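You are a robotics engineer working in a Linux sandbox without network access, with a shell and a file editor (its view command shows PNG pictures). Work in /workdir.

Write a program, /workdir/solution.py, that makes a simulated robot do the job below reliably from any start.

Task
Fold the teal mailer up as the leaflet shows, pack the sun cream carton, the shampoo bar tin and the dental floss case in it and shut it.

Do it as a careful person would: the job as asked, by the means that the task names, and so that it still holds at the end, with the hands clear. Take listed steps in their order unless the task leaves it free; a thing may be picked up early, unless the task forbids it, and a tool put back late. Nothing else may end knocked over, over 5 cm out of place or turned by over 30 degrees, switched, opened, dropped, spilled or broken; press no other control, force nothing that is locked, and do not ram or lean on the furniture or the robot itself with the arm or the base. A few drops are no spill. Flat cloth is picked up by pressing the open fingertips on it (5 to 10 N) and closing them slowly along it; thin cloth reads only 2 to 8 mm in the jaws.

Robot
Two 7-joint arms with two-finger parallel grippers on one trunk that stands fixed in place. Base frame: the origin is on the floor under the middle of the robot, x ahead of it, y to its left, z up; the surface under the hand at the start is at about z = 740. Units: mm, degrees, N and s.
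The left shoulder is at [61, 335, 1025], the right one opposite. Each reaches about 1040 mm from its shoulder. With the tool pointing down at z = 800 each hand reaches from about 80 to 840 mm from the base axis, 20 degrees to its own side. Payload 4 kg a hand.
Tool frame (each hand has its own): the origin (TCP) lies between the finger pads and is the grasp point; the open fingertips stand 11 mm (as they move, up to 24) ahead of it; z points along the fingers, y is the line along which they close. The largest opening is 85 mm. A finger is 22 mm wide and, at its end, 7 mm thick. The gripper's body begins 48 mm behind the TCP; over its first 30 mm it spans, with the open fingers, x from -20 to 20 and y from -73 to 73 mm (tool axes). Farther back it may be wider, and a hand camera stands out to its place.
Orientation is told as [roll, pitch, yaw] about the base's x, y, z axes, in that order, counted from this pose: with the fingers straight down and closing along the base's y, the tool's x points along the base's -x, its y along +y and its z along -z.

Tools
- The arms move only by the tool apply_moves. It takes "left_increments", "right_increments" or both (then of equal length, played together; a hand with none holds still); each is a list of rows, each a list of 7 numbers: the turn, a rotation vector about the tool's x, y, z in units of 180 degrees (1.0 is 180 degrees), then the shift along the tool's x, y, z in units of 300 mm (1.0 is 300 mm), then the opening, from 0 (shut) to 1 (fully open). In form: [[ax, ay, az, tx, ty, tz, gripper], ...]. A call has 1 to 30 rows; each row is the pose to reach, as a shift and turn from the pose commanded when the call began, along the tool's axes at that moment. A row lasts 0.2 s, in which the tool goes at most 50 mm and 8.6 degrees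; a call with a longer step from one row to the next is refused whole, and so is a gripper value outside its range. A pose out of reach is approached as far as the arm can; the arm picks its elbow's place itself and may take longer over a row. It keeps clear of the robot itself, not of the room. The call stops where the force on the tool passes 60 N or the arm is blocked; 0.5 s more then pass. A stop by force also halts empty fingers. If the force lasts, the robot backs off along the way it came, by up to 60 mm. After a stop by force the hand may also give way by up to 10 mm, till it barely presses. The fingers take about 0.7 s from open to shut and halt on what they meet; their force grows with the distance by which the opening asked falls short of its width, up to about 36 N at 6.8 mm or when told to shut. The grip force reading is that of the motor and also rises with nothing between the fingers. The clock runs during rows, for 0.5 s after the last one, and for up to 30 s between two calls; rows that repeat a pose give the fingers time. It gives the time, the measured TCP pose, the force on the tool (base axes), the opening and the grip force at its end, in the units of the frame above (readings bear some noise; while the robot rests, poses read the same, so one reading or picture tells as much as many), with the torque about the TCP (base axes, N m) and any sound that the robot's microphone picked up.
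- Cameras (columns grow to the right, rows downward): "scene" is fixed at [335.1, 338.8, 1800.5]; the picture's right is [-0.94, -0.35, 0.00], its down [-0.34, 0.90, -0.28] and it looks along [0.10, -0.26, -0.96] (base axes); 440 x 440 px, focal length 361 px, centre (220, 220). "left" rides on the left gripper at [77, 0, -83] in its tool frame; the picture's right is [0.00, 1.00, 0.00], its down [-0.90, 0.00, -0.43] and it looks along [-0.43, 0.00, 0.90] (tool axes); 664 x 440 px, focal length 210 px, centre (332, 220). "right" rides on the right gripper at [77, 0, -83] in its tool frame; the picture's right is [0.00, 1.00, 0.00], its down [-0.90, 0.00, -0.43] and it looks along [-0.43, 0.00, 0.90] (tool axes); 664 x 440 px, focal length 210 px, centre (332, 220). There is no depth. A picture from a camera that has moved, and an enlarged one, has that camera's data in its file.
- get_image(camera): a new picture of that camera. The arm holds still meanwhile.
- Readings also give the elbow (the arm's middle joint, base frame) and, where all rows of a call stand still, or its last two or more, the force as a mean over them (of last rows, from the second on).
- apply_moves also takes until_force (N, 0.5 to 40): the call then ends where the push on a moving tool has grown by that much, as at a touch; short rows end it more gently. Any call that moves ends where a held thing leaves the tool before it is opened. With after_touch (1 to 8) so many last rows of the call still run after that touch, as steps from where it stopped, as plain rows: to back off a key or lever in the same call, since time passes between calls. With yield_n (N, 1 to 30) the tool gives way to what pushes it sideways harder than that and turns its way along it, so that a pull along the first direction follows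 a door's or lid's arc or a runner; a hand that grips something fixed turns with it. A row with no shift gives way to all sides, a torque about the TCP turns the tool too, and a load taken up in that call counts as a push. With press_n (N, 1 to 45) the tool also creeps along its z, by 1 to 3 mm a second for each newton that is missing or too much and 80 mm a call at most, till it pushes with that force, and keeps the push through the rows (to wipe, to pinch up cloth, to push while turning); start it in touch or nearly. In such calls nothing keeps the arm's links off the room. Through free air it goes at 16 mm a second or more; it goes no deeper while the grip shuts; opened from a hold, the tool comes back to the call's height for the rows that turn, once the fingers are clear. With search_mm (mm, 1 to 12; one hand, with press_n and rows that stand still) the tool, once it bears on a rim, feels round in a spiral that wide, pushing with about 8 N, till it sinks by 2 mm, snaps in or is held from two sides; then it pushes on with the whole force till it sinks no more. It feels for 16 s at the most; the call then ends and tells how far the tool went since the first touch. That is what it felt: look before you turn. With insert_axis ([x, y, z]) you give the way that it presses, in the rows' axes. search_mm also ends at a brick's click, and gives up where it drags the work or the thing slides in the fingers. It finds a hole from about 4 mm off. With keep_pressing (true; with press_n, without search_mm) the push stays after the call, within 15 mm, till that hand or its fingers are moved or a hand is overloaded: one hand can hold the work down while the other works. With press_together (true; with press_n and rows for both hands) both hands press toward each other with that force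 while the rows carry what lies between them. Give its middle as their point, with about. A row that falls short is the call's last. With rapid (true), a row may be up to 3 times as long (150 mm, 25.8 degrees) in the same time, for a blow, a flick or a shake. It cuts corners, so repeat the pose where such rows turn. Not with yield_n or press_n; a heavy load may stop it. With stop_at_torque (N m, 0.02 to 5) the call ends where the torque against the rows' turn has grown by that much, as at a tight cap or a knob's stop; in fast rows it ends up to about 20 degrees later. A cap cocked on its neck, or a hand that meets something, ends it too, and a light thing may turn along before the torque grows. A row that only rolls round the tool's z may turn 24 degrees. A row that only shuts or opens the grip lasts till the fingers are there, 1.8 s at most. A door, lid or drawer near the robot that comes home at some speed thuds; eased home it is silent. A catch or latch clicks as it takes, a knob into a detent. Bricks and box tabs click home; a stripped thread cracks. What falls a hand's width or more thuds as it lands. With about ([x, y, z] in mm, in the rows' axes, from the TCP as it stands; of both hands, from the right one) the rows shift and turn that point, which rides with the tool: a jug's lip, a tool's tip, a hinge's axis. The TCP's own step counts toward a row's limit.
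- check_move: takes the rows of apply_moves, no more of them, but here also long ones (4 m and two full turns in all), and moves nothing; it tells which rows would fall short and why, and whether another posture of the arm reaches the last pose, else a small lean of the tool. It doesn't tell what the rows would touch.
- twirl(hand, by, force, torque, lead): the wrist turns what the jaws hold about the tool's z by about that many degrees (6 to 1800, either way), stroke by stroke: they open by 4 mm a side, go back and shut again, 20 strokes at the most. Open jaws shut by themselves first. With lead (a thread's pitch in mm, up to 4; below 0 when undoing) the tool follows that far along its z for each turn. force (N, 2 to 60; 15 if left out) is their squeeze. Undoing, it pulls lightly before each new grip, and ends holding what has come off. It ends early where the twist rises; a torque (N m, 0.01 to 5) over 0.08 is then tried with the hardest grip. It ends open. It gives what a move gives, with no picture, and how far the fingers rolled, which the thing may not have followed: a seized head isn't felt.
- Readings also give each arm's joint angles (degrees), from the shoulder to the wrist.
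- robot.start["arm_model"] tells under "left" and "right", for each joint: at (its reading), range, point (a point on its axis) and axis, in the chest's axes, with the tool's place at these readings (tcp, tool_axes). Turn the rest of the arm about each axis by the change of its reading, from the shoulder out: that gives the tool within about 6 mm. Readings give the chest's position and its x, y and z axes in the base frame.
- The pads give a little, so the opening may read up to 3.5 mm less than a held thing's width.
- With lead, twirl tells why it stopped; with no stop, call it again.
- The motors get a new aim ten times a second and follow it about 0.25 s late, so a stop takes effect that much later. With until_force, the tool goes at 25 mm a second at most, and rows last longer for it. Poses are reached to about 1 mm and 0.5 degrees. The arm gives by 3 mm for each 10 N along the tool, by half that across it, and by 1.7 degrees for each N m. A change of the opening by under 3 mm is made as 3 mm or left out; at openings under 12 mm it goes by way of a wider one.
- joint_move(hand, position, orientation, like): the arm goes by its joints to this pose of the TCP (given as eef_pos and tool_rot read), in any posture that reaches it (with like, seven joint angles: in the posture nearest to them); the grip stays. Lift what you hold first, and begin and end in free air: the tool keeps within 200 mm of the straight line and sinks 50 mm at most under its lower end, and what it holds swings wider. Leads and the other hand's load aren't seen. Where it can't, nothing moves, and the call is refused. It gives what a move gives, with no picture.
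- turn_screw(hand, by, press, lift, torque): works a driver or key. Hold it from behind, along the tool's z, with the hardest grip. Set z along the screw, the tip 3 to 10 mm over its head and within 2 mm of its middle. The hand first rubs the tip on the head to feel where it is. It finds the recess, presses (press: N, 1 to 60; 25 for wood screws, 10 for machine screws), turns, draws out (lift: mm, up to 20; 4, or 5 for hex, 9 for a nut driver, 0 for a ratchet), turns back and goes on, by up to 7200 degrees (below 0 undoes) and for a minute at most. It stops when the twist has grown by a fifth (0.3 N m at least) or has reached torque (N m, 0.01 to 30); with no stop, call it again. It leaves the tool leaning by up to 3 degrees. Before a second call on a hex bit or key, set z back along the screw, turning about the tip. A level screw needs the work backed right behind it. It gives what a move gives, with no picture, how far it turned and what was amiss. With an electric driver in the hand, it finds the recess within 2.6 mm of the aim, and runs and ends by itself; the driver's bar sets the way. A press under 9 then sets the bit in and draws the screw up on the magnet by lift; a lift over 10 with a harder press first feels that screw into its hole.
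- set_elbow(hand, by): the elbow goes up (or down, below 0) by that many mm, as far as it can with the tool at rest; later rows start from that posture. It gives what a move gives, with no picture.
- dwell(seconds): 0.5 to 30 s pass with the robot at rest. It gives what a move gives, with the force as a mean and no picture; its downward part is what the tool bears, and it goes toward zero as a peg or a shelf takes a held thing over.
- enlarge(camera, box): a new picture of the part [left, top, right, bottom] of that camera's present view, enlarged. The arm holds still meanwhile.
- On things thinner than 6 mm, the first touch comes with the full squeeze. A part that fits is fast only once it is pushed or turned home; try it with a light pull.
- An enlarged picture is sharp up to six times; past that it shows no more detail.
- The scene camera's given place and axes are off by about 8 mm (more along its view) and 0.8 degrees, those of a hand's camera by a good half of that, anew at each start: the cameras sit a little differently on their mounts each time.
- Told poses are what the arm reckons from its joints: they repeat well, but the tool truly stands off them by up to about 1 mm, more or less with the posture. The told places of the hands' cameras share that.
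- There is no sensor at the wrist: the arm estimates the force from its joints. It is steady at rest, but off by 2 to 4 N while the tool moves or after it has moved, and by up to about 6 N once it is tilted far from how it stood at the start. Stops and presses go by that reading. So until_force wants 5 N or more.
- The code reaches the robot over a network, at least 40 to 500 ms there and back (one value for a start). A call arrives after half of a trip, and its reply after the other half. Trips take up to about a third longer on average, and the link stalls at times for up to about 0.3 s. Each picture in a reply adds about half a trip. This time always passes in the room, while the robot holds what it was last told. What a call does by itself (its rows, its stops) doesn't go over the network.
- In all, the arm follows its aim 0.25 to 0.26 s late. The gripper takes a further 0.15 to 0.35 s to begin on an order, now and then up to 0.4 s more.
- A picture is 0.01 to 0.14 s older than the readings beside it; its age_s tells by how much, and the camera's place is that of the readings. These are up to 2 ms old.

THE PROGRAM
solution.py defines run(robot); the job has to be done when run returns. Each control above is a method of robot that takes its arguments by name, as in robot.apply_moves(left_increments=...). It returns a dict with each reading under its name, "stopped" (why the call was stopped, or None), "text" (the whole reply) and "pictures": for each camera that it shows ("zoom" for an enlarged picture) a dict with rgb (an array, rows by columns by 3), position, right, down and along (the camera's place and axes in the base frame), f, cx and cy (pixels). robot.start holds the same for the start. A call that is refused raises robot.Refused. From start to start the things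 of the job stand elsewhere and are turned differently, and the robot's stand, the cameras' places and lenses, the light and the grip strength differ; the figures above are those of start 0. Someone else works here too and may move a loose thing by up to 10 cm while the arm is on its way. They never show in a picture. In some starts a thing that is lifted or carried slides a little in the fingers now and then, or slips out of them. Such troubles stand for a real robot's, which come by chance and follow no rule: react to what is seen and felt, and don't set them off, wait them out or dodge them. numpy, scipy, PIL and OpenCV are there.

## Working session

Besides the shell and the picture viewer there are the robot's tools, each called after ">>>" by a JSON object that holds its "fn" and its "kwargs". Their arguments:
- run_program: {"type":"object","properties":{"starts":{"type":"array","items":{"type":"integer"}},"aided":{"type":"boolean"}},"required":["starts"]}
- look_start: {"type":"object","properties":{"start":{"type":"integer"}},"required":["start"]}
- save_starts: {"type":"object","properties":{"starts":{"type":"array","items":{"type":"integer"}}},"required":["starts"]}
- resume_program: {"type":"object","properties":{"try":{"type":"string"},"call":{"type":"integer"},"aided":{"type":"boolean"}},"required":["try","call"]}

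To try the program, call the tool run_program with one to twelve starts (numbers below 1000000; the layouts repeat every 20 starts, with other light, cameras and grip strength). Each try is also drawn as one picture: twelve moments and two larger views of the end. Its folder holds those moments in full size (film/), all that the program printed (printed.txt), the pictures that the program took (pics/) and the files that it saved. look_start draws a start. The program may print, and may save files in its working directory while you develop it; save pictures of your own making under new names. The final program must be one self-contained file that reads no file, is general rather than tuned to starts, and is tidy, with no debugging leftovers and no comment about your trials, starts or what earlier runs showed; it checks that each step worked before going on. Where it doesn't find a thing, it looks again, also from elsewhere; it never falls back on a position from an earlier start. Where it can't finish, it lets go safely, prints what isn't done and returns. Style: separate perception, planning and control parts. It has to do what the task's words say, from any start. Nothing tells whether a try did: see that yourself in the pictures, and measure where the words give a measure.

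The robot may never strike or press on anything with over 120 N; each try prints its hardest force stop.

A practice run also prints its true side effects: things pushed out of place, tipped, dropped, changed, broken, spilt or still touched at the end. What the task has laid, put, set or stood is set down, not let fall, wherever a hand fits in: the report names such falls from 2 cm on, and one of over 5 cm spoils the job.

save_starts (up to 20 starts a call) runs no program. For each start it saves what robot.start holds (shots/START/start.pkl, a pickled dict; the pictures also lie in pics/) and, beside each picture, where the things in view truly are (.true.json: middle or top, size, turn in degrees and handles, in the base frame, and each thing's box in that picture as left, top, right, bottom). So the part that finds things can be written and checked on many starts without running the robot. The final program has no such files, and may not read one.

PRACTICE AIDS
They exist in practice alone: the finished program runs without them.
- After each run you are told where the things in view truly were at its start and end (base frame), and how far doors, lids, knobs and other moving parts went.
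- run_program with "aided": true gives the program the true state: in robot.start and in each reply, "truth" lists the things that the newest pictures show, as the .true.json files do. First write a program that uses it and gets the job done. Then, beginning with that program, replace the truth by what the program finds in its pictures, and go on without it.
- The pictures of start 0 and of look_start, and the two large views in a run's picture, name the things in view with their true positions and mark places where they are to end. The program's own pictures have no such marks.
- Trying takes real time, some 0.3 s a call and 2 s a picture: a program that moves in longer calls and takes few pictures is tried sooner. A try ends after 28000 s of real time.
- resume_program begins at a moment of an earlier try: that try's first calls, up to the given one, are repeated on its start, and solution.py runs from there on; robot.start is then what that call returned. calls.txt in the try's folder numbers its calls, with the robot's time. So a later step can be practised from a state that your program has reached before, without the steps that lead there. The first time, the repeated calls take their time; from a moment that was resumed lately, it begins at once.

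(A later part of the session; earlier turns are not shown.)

>>> {"fn": "run_program", "kwargs": {"starts": [0,1,3,4,5,7], "aided": true}}

```text
start 0: the program ran to its end; ended at 483 s after 235 calls; force stops 1, the hardest at 63 N; side effects: none; picture: runs/037_start0/film.png
truly, at the start (base frame, mm): teal mailer middle [355.0, 145.0, 741.0], turned -99.0 degrees; sun cream carton middle [333.0, -232.0, 756.0], turned -76.0 degrees; teal mailer inside top [359.0, 145.0, 743.0], turned -99.0 degrees; shampoo bar tin middle [410.0, -205.0, 755.0], turned -87.0 degrees; dental floss case middle [497.0, -209.0, 754.0], turned -73.0 degrees; toiletry board middle [417.0, -216.0, 745.0], turned -79.0 degrees; teal mailer back wall middle [457.0, 130.0, 741.0], turned to -0.0 degrees (shut 90.0, open 0.0); teal mailer lid middle [557.0, 114.0, 741.0], turned to 0.0 degrees (shut 90.0, open 0.0); teal mailer right back ear middle [435.0, -4.0, 741.0], turned to 0.0 degrees (shut 90.0, open 0.0); teal mailer left back ear middle [476.0, 263.0, 741.0], turned to 0.0 degrees (shut 90.0, open 0.0); teal mailer right lid wing middle [538.0, -9.0, 741.0], turned to 0.0 degrees (shut 90.0, open 0.0); teal mailer right outer wall middle [332.0, 2.0, 741.0], turned to 0.0 degrees (shut 90.0, open 0.0); teal mailer left lid wing middle [576.0, 237.0, 741.0], turned to 0.0 degrees (shut 90.0, open 0.0); teal mailer left outer wall middle [377.0, 289.0, 741.0], turned to 0.0 degrees (shut 90.0, open 0.0); teal mailer right inner wall middle [320.0, -76.0, 741.0], turned to 0.0 degrees (shut 90.0, open 0.0); teal mailer front wall middle [253.0, 161.0, 741.0], turned to 0.0 degrees (shut 90.0, open 0.0)
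truly, at the end (base frame, mm): teal mailer middle [439.0, 241.0, 741.0], turned -90.0 degrees; sun cream carton middle [333.0, -232.0, 756.0], turned -76.0 degrees; teal mailer inside top [443.0, 241.0, 743.0], turned -90.0 degrees; shampoo bar tin middle [410.0, -205.0, 755.0], turned -87.0 degrees; dental floss case middle [497.0, -209.0, 754.0], turned -73.0 degrees; teal mailer right wall top middle [439.0, 135.0, 814.0], turned to 91.6 degrees (shut 90.0, open 0.0); teal mailer left lid wing middle [532.0, 365.0, 875.0], turned to 0.2 degrees (shut 90.0, open 0.0); teal mailer right lid wing middle [532.0, 116.0, 875.0], turned to 0.8 degrees (shut 90.0, open 0.0); teal mailer left inner wall middle [439.0, 412.0, 794.0], turned to 44.9 degrees (shut 90.0, open 0.0); teal mailer lid middle [532.0, 241.0, 874.0], turned to -22.2 degrees (shut 90.0, open 0.0); teal mailer tuck flap middle [570.0, 241.0, 964.0], turned to -0.0 degrees (shut 90.0, open 0.0); teal mailer right inner wall middle [439.0, 139.0, 778.0], turned to 87.8 degrees (shut 90.0, open 0.0); teal mailer right outer wall middle [439.0, 132.0, 778.0], turned to 89.6 degrees (shut 90.0, open 0.0); teal mailer front wall middle [373.0, 241.0, 778.0], turned to 90.5 degrees (shut 90.0, open 0.0); teal mailer right back ear middle [476.0, 136.0, 777.0], turned to 89.6 degrees (shut 90.0, open 0.0); teal mailer left wall top middle [439.0, 422.0, 757.0], turned to 55.2 degrees (shut 90.0, open 0.0)
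truly, parts that move: teal mailer back wall turns from 90 (shut) to 0 (open) degrees: -0 at the start, -0 to 138.8 on the way, 89.1 at the end; teal mailer lid turns from 90 (shut) to 0 (open) degrees: 0 at the start, -41.9 to 25.1 on the way, -22.2 at the end; teal mailer right back ear turns from 90 (shut) to 0 (open) degrees: 0 at the start, -1 to 161.7 on the way, 89.6 at the end; teal mailer left back ear turns from 90 (shut) to 0 (open) degrees: 0 at the start, -6.5 to 160.8 on the way, 84.4 at the end; teal mailer right lid wing turns from 90 (shut) to 0 (open) degrees: 0 at the start, 0 to 1 on the way, 0.8 at the end; teal mailer right outer wall turns from 90 (shut) to 0 (open) degrees: 0 at the start, -0.3 to 90.3 on the way, 89.6 at the end; teal mailer left lid wing turns from 90 (shut) to 0 (open) degrees: 0 at the start, -0.6 to 10 on the way, 0.2 at the end; teal mailer left outer wall turns from 90 (shut) to 0 (open) degrees: 0 at the start, -3.5 to 89.1 on the way, 9.6 at the end
Could not lock the left wall: it does not look right
Could not lock the left wall: stopped in row 7 (left hand): the force on the tool passed its limit at 63 N (the readings are from after the stop); the commanded pose is now the measured one
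Could not lock the left wall: it does not look right
Could not lock the left wall: it does not look right
Not done: lock the left wall, slide the mailer over for packing, pack the shampoo bar tin, pack the dental floss case, pack the sun cream carton, fold the tuck flap, fold in the right wing, fold in the left wing, shut the lid

start 1: the program ran to its end; ended at 550 s after 278 calls; force stops 0; side effects: none; picture: runs/037_start1/film.png
truly, at the start (base frame, mm): teal mailer middle [427.0, 112.0, 741.0], turned -105.0 degrees; sun cream carton middle [396.0, -327.0, 756.0], turned -70.0 degrees; teal mailer inside top [431.0, 111.0, 743.0], turned -105.0 degrees; shampoo bar tin middle [469.0, -292.0, 755.0], turned -81.0 degrees; dental floss case middle [556.0, -286.0, 754.0], turned -67.0 degrees; teal mailer back wall middle [527.0, 86.0, 741.0], turned to -0.0 degrees (shut 90.0, open 0.0); teal mailer right outer wall middle [390.0, -28.0, 741.0], turned to 0.0 degrees (shut 90.0, open 0.0); teal mailer front wall middle [328.0, 139.0, 741.0], turned to 0.0 degrees (shut 90.0, open 0.0); teal mailer right back ear middle [491.0, -45.0, 741.0], turned to 0.0 degrees (shut 90.0, open 0.0); teal mailer left outer wall middle [464.0, 252.0, 741.0], turned to 0.0 degrees (shut 90.0, open 0.0); teal mailer right wall top middle [379.0, -67.0, 741.0], turned to 0.0 degrees (shut 90.0, open 0.0); teal mailer left back ear middle [560.0, 216.0, 741.0], turned to 0.0 degrees (shut 90.0, open 0.0); toiletry board middle [477.0, -302.0, 745.0], turned -73.0 degrees; teal mailer lid middle [625.0, 59.0, 741.0], turned to 0.0 degrees (shut 90.0, open 0.0); teal mailer right front ear middle [294.0, 8.0, 741.0], turned to -0.0 degrees (shut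 90.0, open 0.0); teal mailer left front ear middle [363.0, 269.0, 741.0], turned to -0.0 degrees (shut 90.0, open 0.0)
truly, at the end (base frame, mm): teal mailer front wall middle [450.0, 74.0, 778.0], turned to 89.3 degrees (shut 90.0, open 0.0); teal mailer back wall middle [452.0, 206.0, 778.0], turned to 91.0 degrees (shut 90.0, open 0.0); teal mailer lid middle [451.0, 141.0, 812.0], turned to 91.0 degrees (shut 90.0, open 0.0); toiletry board middle [477.0, -302.0, 745.0], turned -73.0 degrees; teal mailer left wall top middle [346.0, 142.0, 815.0], turned to 87.6 degrees (shut 90.0, open 0.0); teal mailer right wall top middle [556.0, 139.0, 814.0], turned to 90.8 degrees (shut 90.0, open 0.0); teal mailer left lid wing middle [354.0, 142.0, 785.0], turned to 89.4 degrees (shut 90.0, open 0.0); teal mailer left inner wall middle [350.0, 142.0, 779.0], turned to 91.8 degrees (shut 90.0, open 0.0); teal mailer right inner wall middle [552.0, 139.0, 778.0], turned to 88.6 degrees (shut 90.0, open 0.0); teal mailer left outer wall middle [343.0, 142.0, 778.0], turned to 89.6 degrees (shut 90.0, open 0.0); teal mailer right outer wall middle [560.0, 139.0, 778.0], turned to 89.6 degrees (shut 90.0, open 0.0)
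truly, parts that move: teal mailer back wall turns from 90 (shut) to 0 (open) degrees: -0 at the start, -0 to 139.8 on the way, 91 at the end; teal mailer right outer wall turns from 90 (shut) to 0 (open) degrees: 0 at the start, -0.8 to 90.3 on the way, 89.6 at the end; teal mailer front wall turns from 90 (shut) to 0 (open) degrees: 0 at the start, 0 to 142.9 on the way, 89.3 at the end; teal mailer right back ear turns from 90 (shut) to 0 (open) degrees: 0 at the start, -0.6 to 160.5 on the way, 89.6 at the end; teal mailer left outer wall turns from 90 (shut) to 0 (open) degrees: 0 at the start, -0.1 to 90.3 on the way, 89.6 at the end; teal mailer right wall top turns from 90 (shut) to 0 (open) degrees: 0 at the start, 0 to 99.4 on the way, 90.8 at the end; teal mailer left back ear turns from 90 (shut) to 0 (open) degrees: 0 at the start, -7.8 to 160.5 on the way, 89.6 at the end; teal mailer lid turns from 90 (shut) to 0 (open) degrees: 0 at the start, -42.9 to 91 on the way, 91 at the end
Could not pack the dental floss case: the fingers missed it
The mailer is folded, packed and shut.

start 3: the program ran to its end; ended at 512 s after 279 calls; force stops 0; side effects: none; picture: runs/037_start3/film.png
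truly, at the start (base frame, mm): teal mailer middle [399.0, 183.0, 741.0], turned -119.0 degrees; sun cream carton middle [351.0, -182.0, 756.0], turned -88.0 degrees; teal mailer inside top [402.0, 181.0, 743.0], turned -119.0 degrees; shampoo bar tin middle [431.0, -170.0, 755.0], turned -99.0 degrees; dental floss case middle [516.0, -191.0, 754.0], turned -85.0 degrees; toiletry board middle [436.0, -183.0, 745.0], turned -91.0 degrees; teal mailer left back ear middle [553.0, 252.0, 741.0], turned to 0.0 degrees (shut 90.0, open 0.0); teal mailer left outer wall middle [469.0, 310.0, 741.0], turned to 0.0 degrees (shut 90.0, open 0.0); teal mailer back wall middle [489.0, 133.0, 741.0], turned to -0.0 degrees (shut 90.0, open 0.0); teal mailer left wall top middle [489.0, 344.0, 741.0], turned to 0.0 degrees (shut 90.0, open 0.0); teal mailer left lid wing middle [639.0, 192.0, 741.0], turned to 0.0 degrees (shut 90.0, open 0.0); teal mailer left inner wall middle [508.0, 379.0, 741.0], turned to 0.0 degrees (shut 90.0, open 0.0); teal mailer lid middle [578.0, 84.0, 741.0], turned to 0.0 degrees (shut 90.0, open 0.0); teal mailer left front ear middle [375.0, 350.0, 741.0], turned to -0.0 degrees (shut 90.0, open 0.0); teal mailer right lid wing middle [518.0, -26.0, 741.0], turned to 0.0 degrees (shut 90.0, open 0.0); teal mailer front wall middle [309.0, 233.0, 741.0], turned to 0.0 degrees (shut 90.0, open 0.0)
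truly, at the end (base frame, mm): toiletry board middle [436.0, -183.0, 745.0], turned -91.0 degrees; teal mailer back wall middle [449.0, 211.0, 778.0], turned to 91.0 degrees (shut 90.0, open 0.0); teal mailer front wall middle [448.0, 78.0, 778.0], turned to 89.3 degrees (shut 90.0, open 0.0); teal mailer tuck flap middle [448.0, 81.0, 777.0], turned to 88.7 degrees (shut 90.0, open 0.0); teal mailer lid middle [449.0, 145.0, 812.0], turned to 91.0 degrees (shut 90.0, open 0.0); teal mailer left wall top middle [343.0, 146.0, 815.0], turned to 87.2 degrees (shut 90.0, open 0.0); teal mailer right wall top middle [554.0, 144.0, 814.0], turned to 90.5 degrees (shut 90.0, open 0.0); teal mailer left lid wing middle [351.0, 147.0, 785.0], turned to 89.2 degrees (shut 90.0, open 0.0); teal mailer left inner wall middle [347.0, 146.0, 779.0], turned to 92.3 degrees (shut 90.0, open 0.0); teal mailer right inner wall middle [550.0, 144.0, 778.0], turned to 89.0 degrees (shut 90.0, open 0.0); teal mailer left outer wall middle [340.0, 146.0, 778.0], turned to 89.6 degrees (shut 90.0, open 0.0); teal mailer right outer wall middle [557.0, 144.0, 778.0], turned to 89.6 degrees (shut 90.0, open 0.0)
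truly, parts that move: teal mailer left back ear turns from 90 (shut) to 0 (open) degrees: 0 at the start, -8.7 to 160.5 on the way, 89.6 at the end; teal mailer left outer wall turns from 90 (shut) to 0 (open) degrees: 0 at the start, 0 to 90.3 on the way, 89.6 at the end; teal mailer back wall turns from 90 (shut) to 0 (open) degrees: -0 at the start, -0 to 140.2 on the way, 91 at the end; teal mailer left wall top turns from 90 (shut) to 0 (open) degrees: 0 at the start, 0 to 98.6 on the way, 87.2 at the end; teal mailer left lid wing turns from 90 (shut) to 0 (open) degrees: 0 at the start, -0.4 to 166.1 on the way, 89.2 at the end; teal mailer left inner wall turns from 90 (shut) to 0 (open) degrees: 0 at the start, 0 to 109 on the way, 92.3 at the end; teal mailer lid turns from 90 (shut) to 0 (open) degrees: 0 at the start, -43.2 to 91 on the way, 91 at the end; teal mailer left front ear turns from 90 (shut) to 0 (open) degrees: -0 at the start, -16.9 to 160.7 on the way, 89.6 at the end
Could not pack the shampoo bar tin: the fingers missed it
The mailer is folded, packed and shut.

start 4: the program ran to its end; ended at 543 s after 264 calls; force stops 0; side effects: none; picture: runs/037_start4/film.png
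truly, at the start (base frame, mm): teal mailer middle [474.0, 240.0, 741.0], turned -61.0 degrees; sun cream carton middle [429.0, -153.0, 756.0], turned -86.0 degrees; teal mailer inside top [477.0, 242.0, 743.0], turned -61.0 degrees; shampoo bar tin middle [508.0, -140.0, 755.0], turned -97.0 degrees; dental floss case middle [594.0, -159.0, 754.0], turned -83.0 degrees; toiletry board middle [514.0, -152.0, 745.0], turned -89.0 degrees; teal mailer back wall middle [564.0, 289.0, 741.0], turned to -0.0 degrees (shut 90.0, open 0.0); teal mailer front wall middle [384.0, 191.0, 741.0], turned to 0.0 degrees (shut 90.0, open 0.0); teal mailer right outer wall middle [543.0, 113.0, 741.0], turned to 0.0 degrees (shut 90.0, open 0.0); teal mailer right back ear middle [628.0, 170.0, 741.0], turned to 0.0 degrees (shut 90.0, open 0.0); teal mailer right front ear middle [449.0, 73.0, 741.0], turned to -0.0 degrees (shut 90.0, open 0.0); teal mailer right wall top middle [562.0, 78.0, 741.0], turned to 0.0 degrees (shut 90.0, open 0.0); teal mailer left outer wall middle [404.0, 367.0, 741.0], turned to 0.0 degrees (shut 90.0, open 0.0); teal mailer left back ear middle [498.0, 407.0, 741.0], turned to 0.0 degrees (shut 90.0, open 0.0); teal mailer lid middle [653.0, 338.0, 741.0], turned to 0.0 degrees (shut 90.0, open 0.0); teal mailer right inner wall middle [581.0, 43.0, 741.0], turned to 0.0 degrees (shut 90.0, open 0.0)
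truly, at the end (base frame, mm): toiletry board middle [514.0, -152.0, 745.0], turned -89.0 degrees; teal mailer back wall middle [450.0, 207.0, 778.0], turned to 91.0 degrees (shut 90.0, open 0.0); teal mailer front wall middle [448.0, 74.0, 778.0], turned to 89.3 degrees (shut 90.0, open 0.0); teal mailer tuck flap middle [448.0, 77.0, 777.0], turned to 88.7 degrees (shut 90.0, open 0.0); teal mailer lid middle [449.0, 141.0, 812.0], turned to 91.0 degrees (shut 90.0, open 0.0); teal mailer left wall top middle [344.0, 143.0, 815.0], turned to 88.3 degrees (shut 90.0, open 0.0); teal mailer right wall top middle [554.0, 139.0, 815.0], turned to 88.1 degrees (shut 90.0, open 0.0); teal mailer left lid wing middle [352.0, 143.0, 785.0], turned to 89.2 degrees (shut 90.0, open 0.0); teal mailer left inner wall middle [348.0, 143.0, 779.0], turned to 91.1 degrees (shut 90.0, open 0.0); teal mailer right inner wall middle [550.0, 139.0, 779.0], turned to 91.3 degrees (shut 90.0, open 0.0); teal mailer left outer wall middle [341.0, 143.0, 778.0], turned to 89.6 degrees (shut 90.0, open 0.0); teal mailer right outer wall middle [558.0, 139.0, 778.0], turned to 89.6 degrees (shut 90.0, open 0.0)
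truly, parts that move: teal mailer back wall turns from 90 (shut) to 0 (open) degrees: -0 at the start, -0 to 138.8 on the way, 91 at the end; teal mailer front wall turns from 90 (shut) to 0 (open) degrees: 0 at the start, 0 to 139.1 on the way, 89.3 at the end; teal mailer right outer wall turns from 90 (shut) to 0 (open) degrees: 0 at the start, 0 to 90.3 on the way, 89.6 at the end; teal mailer right back ear turns from 90 (shut) to 0 (open) degrees: 0 at the start, -0.8 to 160.3 on the way, 89.6 at the end; teal mailer right front ear turns from 90 (shut) to 0 (open) degrees: -0 at the start, -8.3 to 160.1 on the way, 89.6 at the end; teal mailer right wall top turns from 90 (shut) to 0 (open) degrees: 0 at the start, 0 to 99.5 on the way, 88.1 at the end; teal mailer left outer wall turns from 90 (shut) to 0 (open) degrees: 0 at the start, 0 to 90.3 on the way, 89.6 at the end; teal mailer left back ear turns from 90 (shut) to 0 (open) degrees: 0 at the start, -6.5 to 160.5 on the way, 89.6 at the end
The mailer is folded, packed and shut.

start 5: the program ran to its end; ended at 497 s after 265 calls; force stops 0; side effects: none; picture: runs/037_start5/film.png
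truly, at the start (base frame, mm): teal mailer middle [402.0, 168.0, 741.0], turned -120.0 degrees; sun cream carton middle [422.0, -209.0, 756.0], turned -83.0 degrees; teal mailer inside top [405.0, 166.0, 743.0], turned -120.0 degrees; shampoo bar tin middle [501.0, -191.0, 755.0], turned -94.0 degrees; dental floss case middle [587.0, -205.0, 754.0], turned -80.0 degrees; teal mailer left back ear middle [557.0, 235.0, 741.0], turned to 0.0 degrees (shut 90.0, open 0.0); teal mailer left outer wall middle [474.0, 294.0, 741.0], turned to 0.0 degrees (shut 90.0, open 0.0); teal mailer back wall middle [491.0, 117.0, 741.0], turned to -0.0 degrees (shut 90.0, open 0.0); teal mailer left wall top middle [494.0, 329.0, 741.0], turned to 0.0 degrees (shut 90.0, open 0.0); toiletry board middle [507.0, -202.0, 745.0], turned -86.0 degrees; teal mailer left inner wall middle [514.0, 363.0, 741.0], turned to 0.0 degrees (shut 90.0, open 0.0); teal mailer left lid wing middle [642.0, 174.0, 741.0], turned to 0.0 degrees (shut 90.0, open 0.0); teal mailer left front ear middle [381.0, 336.0, 741.0], turned to -0.0 degrees (shut 90.0, open 0.0); teal mailer lid middle [579.0, 66.0, 741.0], turned to 0.0 degrees (shut 90.0, open 0.0); teal mailer front wall middle [313.0, 220.0, 741.0], turned to 0.0 degrees (shut 90.0, open 0.0); teal mailer right lid wing middle [518.0, -42.0, 741.0], turned to 0.0 degrees (shut 90.0, open 0.0)
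truly, at the end (base frame, mm): toiletry board middle [507.0, -202.0, 745.0], turned -86.0 degrees; teal mailer back wall middle [451.0, 204.0, 778.0], turned to 91.0 degrees (shut 90.0, open 0.0); teal mailer front wall middle [448.0, 71.0, 778.0], turned to 89.3 degrees (shut 90.0, open 0.0); teal mailer lid middle [450.0, 138.0, 812.0], turned to 91.0 degrees (shut 90.0, open 0.0); teal mailer left wall top middle [345.0, 141.0, 815.0], turned to 87.7 degrees (shut 90.0, open 0.0); teal mailer right wall top middle [555.0, 136.0, 815.0], turned to 88.1 degrees (shut 90.0, open 0.0); teal mailer left lid wing middle [353.0, 141.0, 785.0], turned to 89.2 degrees (shut 90.0, open 0.0); teal mailer left inner wall middle [349.0, 140.0, 779.0], turned to 91.8 degrees (shut 90.0, open 0.0); teal mailer right inner wall middle [551.0, 136.0, 779.0], turned to 91.3 degrees (shut 90.0, open 0.0); teal mailer left outer wall middle [341.0, 141.0, 778.0], turned to 89.6 degrees (shut 90.0, open 0.0); teal mailer right outer wall middle [558.0, 136.0, 778.0], turned to 89.6 degrees (shut 90.0, open 0.0)
truly, parts that move: teal mailer left back ear turns from 90 (shut) to 0 (open) degrees: 0 at the start, -7.1 to 160.3 on the way, 89.6 at the end; teal mailer left outer wall turns from 90 (shut) to 0 (open) degrees: 0 at the start, -0.1 to 90.3 on the way, 89.6 at the end; teal mailer back wall turns from 90 (shut) to 0 (open) degrees: -0 at the start, -0 to 139.4 on the way, 91 at the end; teal mailer left wall top turns from 90 (shut) to 0 (open) degrees: 0 at the start, 0 to 99.2 on the way, 87.7 at the end; teal mailer left inner wall turns from 90 (shut) to 0 (open) degrees: 0 at the start, 0 to 108.7 on the way, 91.8 at the end; teal mailer left lid wing turns from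 90 (shut) to 0 (open) degrees: 0 at the start, -0.8 to 164.8 on the way, 89.2 at the end; teal mailer left front ear turns from 90 (shut) to 0 (open) degrees: -0 at the start, -14.4 to 160.6 on the way, 89.6 at the end; teal mailer lid turns from 90 (shut) to 0 (open) degrees: 0 at the start, -42.2 to 91 on the way, 91 at the end
The mailer is folded, packed and shut.

start 7: the program ran to its end; ended at 527 s after 272 calls; force stops 0; side effects: none; picture: runs/037_start7/film.png
truly, at the start (base frame, mm): teal mailer middle [402.0, 225.0, 741.0], turned -113.0 degrees; sun cream carton middle [345.0, -215.0, 756.0], turned -77.0 degrees; teal mailer inside top [405.0, 224.0, 743.0], turned -113.0 degrees; shampoo bar tin middle [422.0, -189.0, 755.0], turned -88.0 degrees; dental floss case middle [509.0, -195.0, 754.0], turned -74.0 degrees; teal mailer back wall middle [496.0, 185.0, 741.0], turned to -0.0 degrees (shut 90.0, open 0.0); teal mailer lid middle [590.0, 145.0, 741.0], turned to 0.0 degrees (shut 90.0, open 0.0); teal mailer right back ear middle [442.0, 61.0, 741.0], turned to 0.0 degrees (shut 90.0, open 0.0); teal mailer left back ear middle [548.0, 310.0, 741.0], turned to 0.0 degrees (shut 90.0, open 0.0); teal mailer right lid wing middle [541.0, 30.0, 741.0], turned to 0.0 degrees (shut 90.0, open 0.0); teal mailer left lid wing middle [639.0, 259.0, 741.0], turned to 0.0 degrees (shut 90.0, open 0.0); teal mailer tuck flap middle [680.0, 107.0, 741.0], turned to -0.0 degrees (shut 90.0, open 0.0); teal mailer right outer wall middle [345.0, 92.0, 741.0], turned to 0.0 degrees (shut 90.0, open 0.0); toiletry board middle [429.0, -200.0, 745.0], turned -80.0 degrees; teal mailer left outer wall middle [458.0, 359.0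, 741.0], turned to 0.0 degrees (shut 90.0, open 0.0); teal mailer right wall top middle [329.0, 55.0, 741.0], turned to 0.0 degrees (shut 90.0, open 0.0)
truly, at the end (base frame, mm): teal mailer middle [440.0, 239.0, 741.0], turned -90.0 degrees; sun cream carton middle [345.0, -215.0, 756.0], turned -77.0 degrees; teal mailer inside top [444.0, 239.0, 743.0], turned -90.0 degrees; shampoo bar tin middle [422.0, -189.0, 755.0], turned -88.0 degrees; dental floss case middle [509.0, -195.0, 754.0], turned -74.0 degrees; teal mailer right wall top middle [439.0, 134.0, 815.0], turned to 90.2 degrees (shut 90.0, open 0.0); teal mailer left lid wing middle [534.0, 363.0, 875.0], turned to 0.1 degrees (shut 90.0, open 0.0); teal mailer right lid wing middle [532.0, 114.0, 875.0], turned to 0.7 degrees (shut 90.0, open 0.0); teal mailer left inner wall middle [441.0, 450.0, 786.0], turned to -0.3 degrees (shut 90.0, open 0.0); teal mailer lid middle [533.0, 238.0, 874.0], turned to -23.1 degrees (shut 90.0, open 0.0); teal mailer tuck flap middle [572.0, 238.0, 964.0], turned to -0.0 degrees (shut 90.0, open 0.0); teal mailer right inner wall middle [439.0, 137.0, 778.0], turned to 89.2 degrees (shut 90.0, open 0.0); teal mailer right outer wall middle [439.0, 130.0, 778.0], turned to 89.6 degrees (shut 90.0, open 0.0); teal mailer front wall middle [374.0, 239.0, 778.0], turned to 90.5 degrees (shut 90.0, open 0.0); teal mailer right back ear middle [476.0, 133.0, 777.0], turned to 89.6 degrees (shut 90.0, open 0.0); teal mailer left wall top middle [441.0, 421.0, 759.0], turned to 30.9 degrees (shut 90.0, open 0.0)
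truly, parts that move: teal mailer back wall turns from 90 (shut) to 0 (open) degrees: -0 at the start, -0 to 139.9 on the way, 89.5 at the end; teal mailer lid turns from 90 (shut) to 0 (open) degrees: 0 at the start, -43.1 to 26.2 on the way, -23.1 at the end; teal mailer right back ear turns from 90 (shut) to 0 (open) degrees: 0 at the start, -0.7 to 161 on the way, 89.6 at the end; teal mailer left back ear turns from 90 (shut) to 0 (open) degrees: 0 at the start, -8.3 to 162.1 on the way, 87.2 at the end; teal mailer right lid wing turns from 90 (shut) to 0 (open) degrees: 0 at the start, 0 to 1.1 on the way, 0.7 at the end; teal mailer left lid wing turns from 90 (shut) to 0 (open) degrees: 0 at the start, -0.7 to 10 on the way, 0.1 at the end; teal mailer tuck flap turns from 90 (shut) to 0 (open) degrees: -0 at the start, -0 to -0 on the way, -0 at the end; teal mailer right outer wall turns from 90 (shut) to 0 (open) degrees: 0 at the start, -0.7 to 90.3 on the way, 89.6 at the end
Could not lock the left wall: it does not look right
Could not lock the left wall: it does not look right
Could not lock the left wall: it does not look right
Could not lock the left wall: it does not look right
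Not done: lock the left wall, slide the mailer over for packing, pack the shampoo bar tin, pack the dental floss case, pack the sun cream carton, fold the tuck flap, fold in the right wing, fold in the left wing, shut the lid
```

```bash
cd /workdir/dev && ls; wc -l ../src/*.py; sed -n '/== lock the left/,$p' ../runs/037_start0/log.txt | cut -c1-220 | head -90
```

```text
e1.py
e10.py
e11.py
e12.py
e13.py
e14.py
e15.py
e16.py
e17.py
e18.py
e2.py
e3.py
e4.py
e5.py
e6.py
e7.py
e8.py
e9.py
ed.py
edge.py
ev.py
ev2.py
gortho.py
kin.py
kin2.py
lay.py
lg
lg.sh
lib.py
lv.py
mk.py
mk.sh
mock.py
mock2.py
model.py
mont.py
ortho.py
p1.py
p2.py
p3.py
q.txt
rv.py
st.py
st2.py
t1.py
tail.py
x1.py
xlib.py
z1.py
  182 ../src/a_geometry.py
  377 ../src/b_perception.py
  414 ../src/c_plan.py
  139 ../src/d_control.py
  349 ../src/e_job.py
 1461 total
== lock the left wall call 126 t=274 edge 212
127 hold R[-65 -42 38] F[0 1 0] w51 [0 0 0 0]  
128 hold R[-65 -40 35] F[0 1 0] w3 [1 1 0 0]  
129 park L[4 184 232] F[-1 -1 0] w84  
130 carry R[-67 -96 35] F[-1 1 0] w3 [0 -57 -1 0]  
131 LOOK fit_ 1: s0.94 err[-0.8 -0.9 0.1] lBE=86/73 lFE=86/76 0.1s
132 roll_left_wall L[-7 294 75] F[-3 -2 1] w0 F=90 [1 1 0 0]  
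133 roll_left_wall R[-67 -46 46] F[-2 0 0] w3 [0 -1 0 10]  
134 roll_left_wall L[-7 216 46] F[-2 4 2] w0 lO=3 [0 -5 0 9]  
135 roll_left_wall R[-66 -38 37] F[0 -1 4] w3 lO=18 lI=10 lW=12 [1 2 0 1]  
136 roll_left_wall L[-7 115 126] F[-1 0 0] w0 lBE=75 lO=5 lI=-1 lFE=78 [0 1 0 0]  
137 roll_left_wall L[-7 97 100] F[-1 -1 2] w55 lW=27  
138 roll_left_wall L[-7 86 70] F[-2 -1 2] w61 lFE=83  
139 roll_left_wall L[-8 87 49] F[0 -1 0] w50 lFE=86  
140 roll_left_wall L[-7 93 8] F[0 0 1] w38  
141 roll_left_wall L[-6 98 8] F[0 0 0] w25  
142 roll_left_wall L[-7 105 8] F[0 2 1] w3 lFE=90  
143 roll_left_wall L[-7 105 10] F[0 0 0] w42 lFE=85  
144 roll_left_wall L[-7 104 101] F[0 0 0] w42  
145 lock_wall L[-7 104 101] F[0 0 0] w0  
146 lock_wall L[-7 104 81] F[0 0 0] w0  
147 lock_wall L[-7 104 59] F[1 1 0] w0  
148 lock_wall L[-6 104 123] F[-1 -1 -1] w0  
149 lock_wall L[-37 104 101] F[0 0 0] w0  
150 lock_wall L[-38 104 80] F[0 1 -1] w0  
151 lock_wall L[-36 104 70] F[-1 0 5] w0 e12 lFE=83  stopped in row 21 (left hand): the force on the tool changed by as much as 
152 lock_wall L[-38 103 120] F[-1 -1 1] w0  
153 lock_wall L[29 104 98] F[1 0 1] w0  
154 lock_wall L[30 104 79] F[0 -1 1] w0  
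155 lock_wall L[28 104 64] F[-6 -1 18] w0 e7  
156 lock_wall L[30 104 120] F[-1 0 -1] w0  
157 park L[-1 242 233] F[-1 -2 2] w85  
158 LOOK fit_ 1: s0.80 err[-1.4 -0.5 -0.0] B=88/89 lBE=87/75 lO=-9/5 lW=-22/27 lI=88/-1 0.1s
!! Could not lock the left wall: it does not look right
159 back_off R[-65 -39 35] F[-1 0 0] w15 [1 1 0 0]  
160 back_off R[-64 -66 100] F[-2 0 1] w15  
161 back_off R[-65 -66 217] F[-1 1 0] w15  
162 park R[-1 -241 232] F[-1 0 1] w85  
164 LOOK fit_ 2: s0.92 err[-0.9 0.4 0.1] lBE=87/75 lO=10/5 lW=-42/27 lI=63/-1 0.2s
165 hold R[-67 -42 40] F[0 2 -1] w52 [1 0 0 0]  
166 hold R[-67 -40 36] F[-1 0 0] w3 [0 0 0 0]  
167 carry R[-66 -40 36] F[-1 0 0] w3  
168 LOOK fit_ 1: s0.90 err[-0.6 -0.3 0.4] lBE=87/75 lO=11/5 lW=-43/27 lI=62/-1 0.1s
169 roll_left_wall L[-9 295 74] F[-1 -1 2] w0 [2 0 0 0]  
170 roll_left_wall R[-66 -46 48] F[-3 1 0] w3 [1 -2 0 10]  
171 roll_left_wall L[-10 214 44] F[-1 -1 2] w0 [2 -2 0 10]  
172 roll_left_wall R[-65 -40 36] F[-1 -1 4] w3 lO=13 lI=2 lW=32 [2 -1 0 0]  
173 roll_left_wall L[-9 114 124] F[-1 0 1] w0 lBE=86 lO=55 lI=9 lW=58 lFE=88  
174 roll_left_wall L[-9 97 98] F[-2 -1 2] w56 lBE=88 lO=71 lW=66  
175 roll_left_wall L[-9 86 70] F[-2 0 5] w63 lO=86 lW=85  
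176 roll_left_wall L[-8 87 51] F[1 0 9] w53 lO=89 lI=26 lW=98 lFE=90  
177 roll_left_wall L[-7 93 37] F[-2 -2 8] w43 e29 lI=54 [2 0 0 0]  stopped in row 7 (left hand): the force on the tool passed its limit at 63 
!! Could not lock the left wall: stopped in row 7 (left hand): the force on the tool passed its limit at 63 N (the readings are from after the stop); the commanded pose is now the measured one
178 back_off L[-6 92 42] F[0 0 5] w59 lI=42 [3 0 0 0]  
179 back_off L[-8 92 106] F[-1 0 0] w56 lBE=85 lO=46 lI=27 lW=58 lFE=87  
180 back_off L[-8 93 218] F[0 -1 -1] w56  
181 back_off R[-64 -39 36] F[-1 0 0] w15  
182 back_off R[-65 -66 101] F[0 1 -2] w15  
183 back_off R[-64 -66 218] F[-2 1 1] w15  
184 park L[2 244 230] F[-2 -2 2] w85  
185 park R[-2 -240 234] F[-1 1 -1] w85  
187 LOOK fit_ 2: s0.77 err[3.8 -0.1 -0.2] lO=97/46 lW=-42/56 lI=63/27 0.2s
188 lock_wall L[-7 104 100] F[0 0 -1] w0 lO=49 lI=31 lW=66 [-4 0 0 0]  
189 lock_wall L[-8 105 79] F[1 -1 2] w0 lI=36 lW=78  
190 lock_wall L[-7 104 76] F[0 0 3] w0 e18  stopped in row 14 (left hand): the force on the tool changed by as much as 
191 lock_wall L[-8 104 121] F[0 0 0] w0 lI=27 lW=56  
192 lock_wall L[-39 104 99] F[-1 0 2] w0 lO=40 [-12 3 4 0]  
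193 lock_wall L[-38 104 79] F[0 -1 1] w0  
194 lock_wall L[-38 103 60] F[0 -1 8] w0 lO=34 lI=31 lW=66 [-15 6 4 0]  
195 lock_wall L[-39 104 120] F[0 0 0] w0 lO=38 lI=27 lW=56 [-16 7 4 0]  
196 lock_wall L[29 105 99] F[-1 -1 1] w0 [-16 7 4 3]  
197 lock_wall L[30 104 79] F[0 -1 2] w0 [-15 7 4 5]  
198 lock_wall L[29 104 57] F[0 -1 1] w0 lO=33 [-15 7 4 9]  
199 lock_wall L[30 104 121] F[-1 -1 0] w0 lO=37 [-15 8 4 0]  
200 park L[-2 243 233] F[-1 -2 0] w85  
202 LOOK fit_ 2: s0.91 err[-0.2 -0.4 0.2] B=88/88 lO=42/37 lW=-5/55 lI=85/26 0.2s
!! Could not lock the left wall: it does not look right
204 LOOK fit_ 2: s0.91 err[-0.5 -0.4 0.1] lO=42/37 lW=-5/55 lI=84/26 0.2s
205 hold R[-67 -41 40] F[-1 1 0] w51 [1 0 0 0]  
206 hold R[-66 -40 36] F[-3 1 0] w3 [0 0 0 0]  
207 carry R[-59 -43 36] F[-1 1 -1] w3 [10 -7 -4 0]  
208 LOOK fit_ 1: s0.90 err[0.2 -1.3 0.1] lO=42/37 lW=-5/55 lI=84/26 0.1s
209 roll_left_wall L[-7 218 56] F[-1 -1 0] w0 [1 1 0 0]  
210 roll_left_wall L[-8 114 123] F[-2 -1 1] w0  
211 roll_left_wall L[-8 98 98] F[-1 -2 1] w55 lO=27  
212 roll_left_wall L[-8 85 68] F[0 -1 1] w61 lO=16 lI=34 lW=72  
213 roll_left_wall L[-7 87 47] F[0 0 2] w49 lO=12 lI=38 lW=80  
214 roll_left_wall L[-7 90 9] F[-2 -10 8] w37 lO=-1 lI=59 lW=87 lFE=95 [1 4 0 0]  
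215 roll_left_wall L[-8 95 8] F[-1 -8 6] w24  
216 roll_left_wall L[-8 105 8] F[0 -2 3] w3 lI=61 lFE=92 [1 2 0 0]  
```

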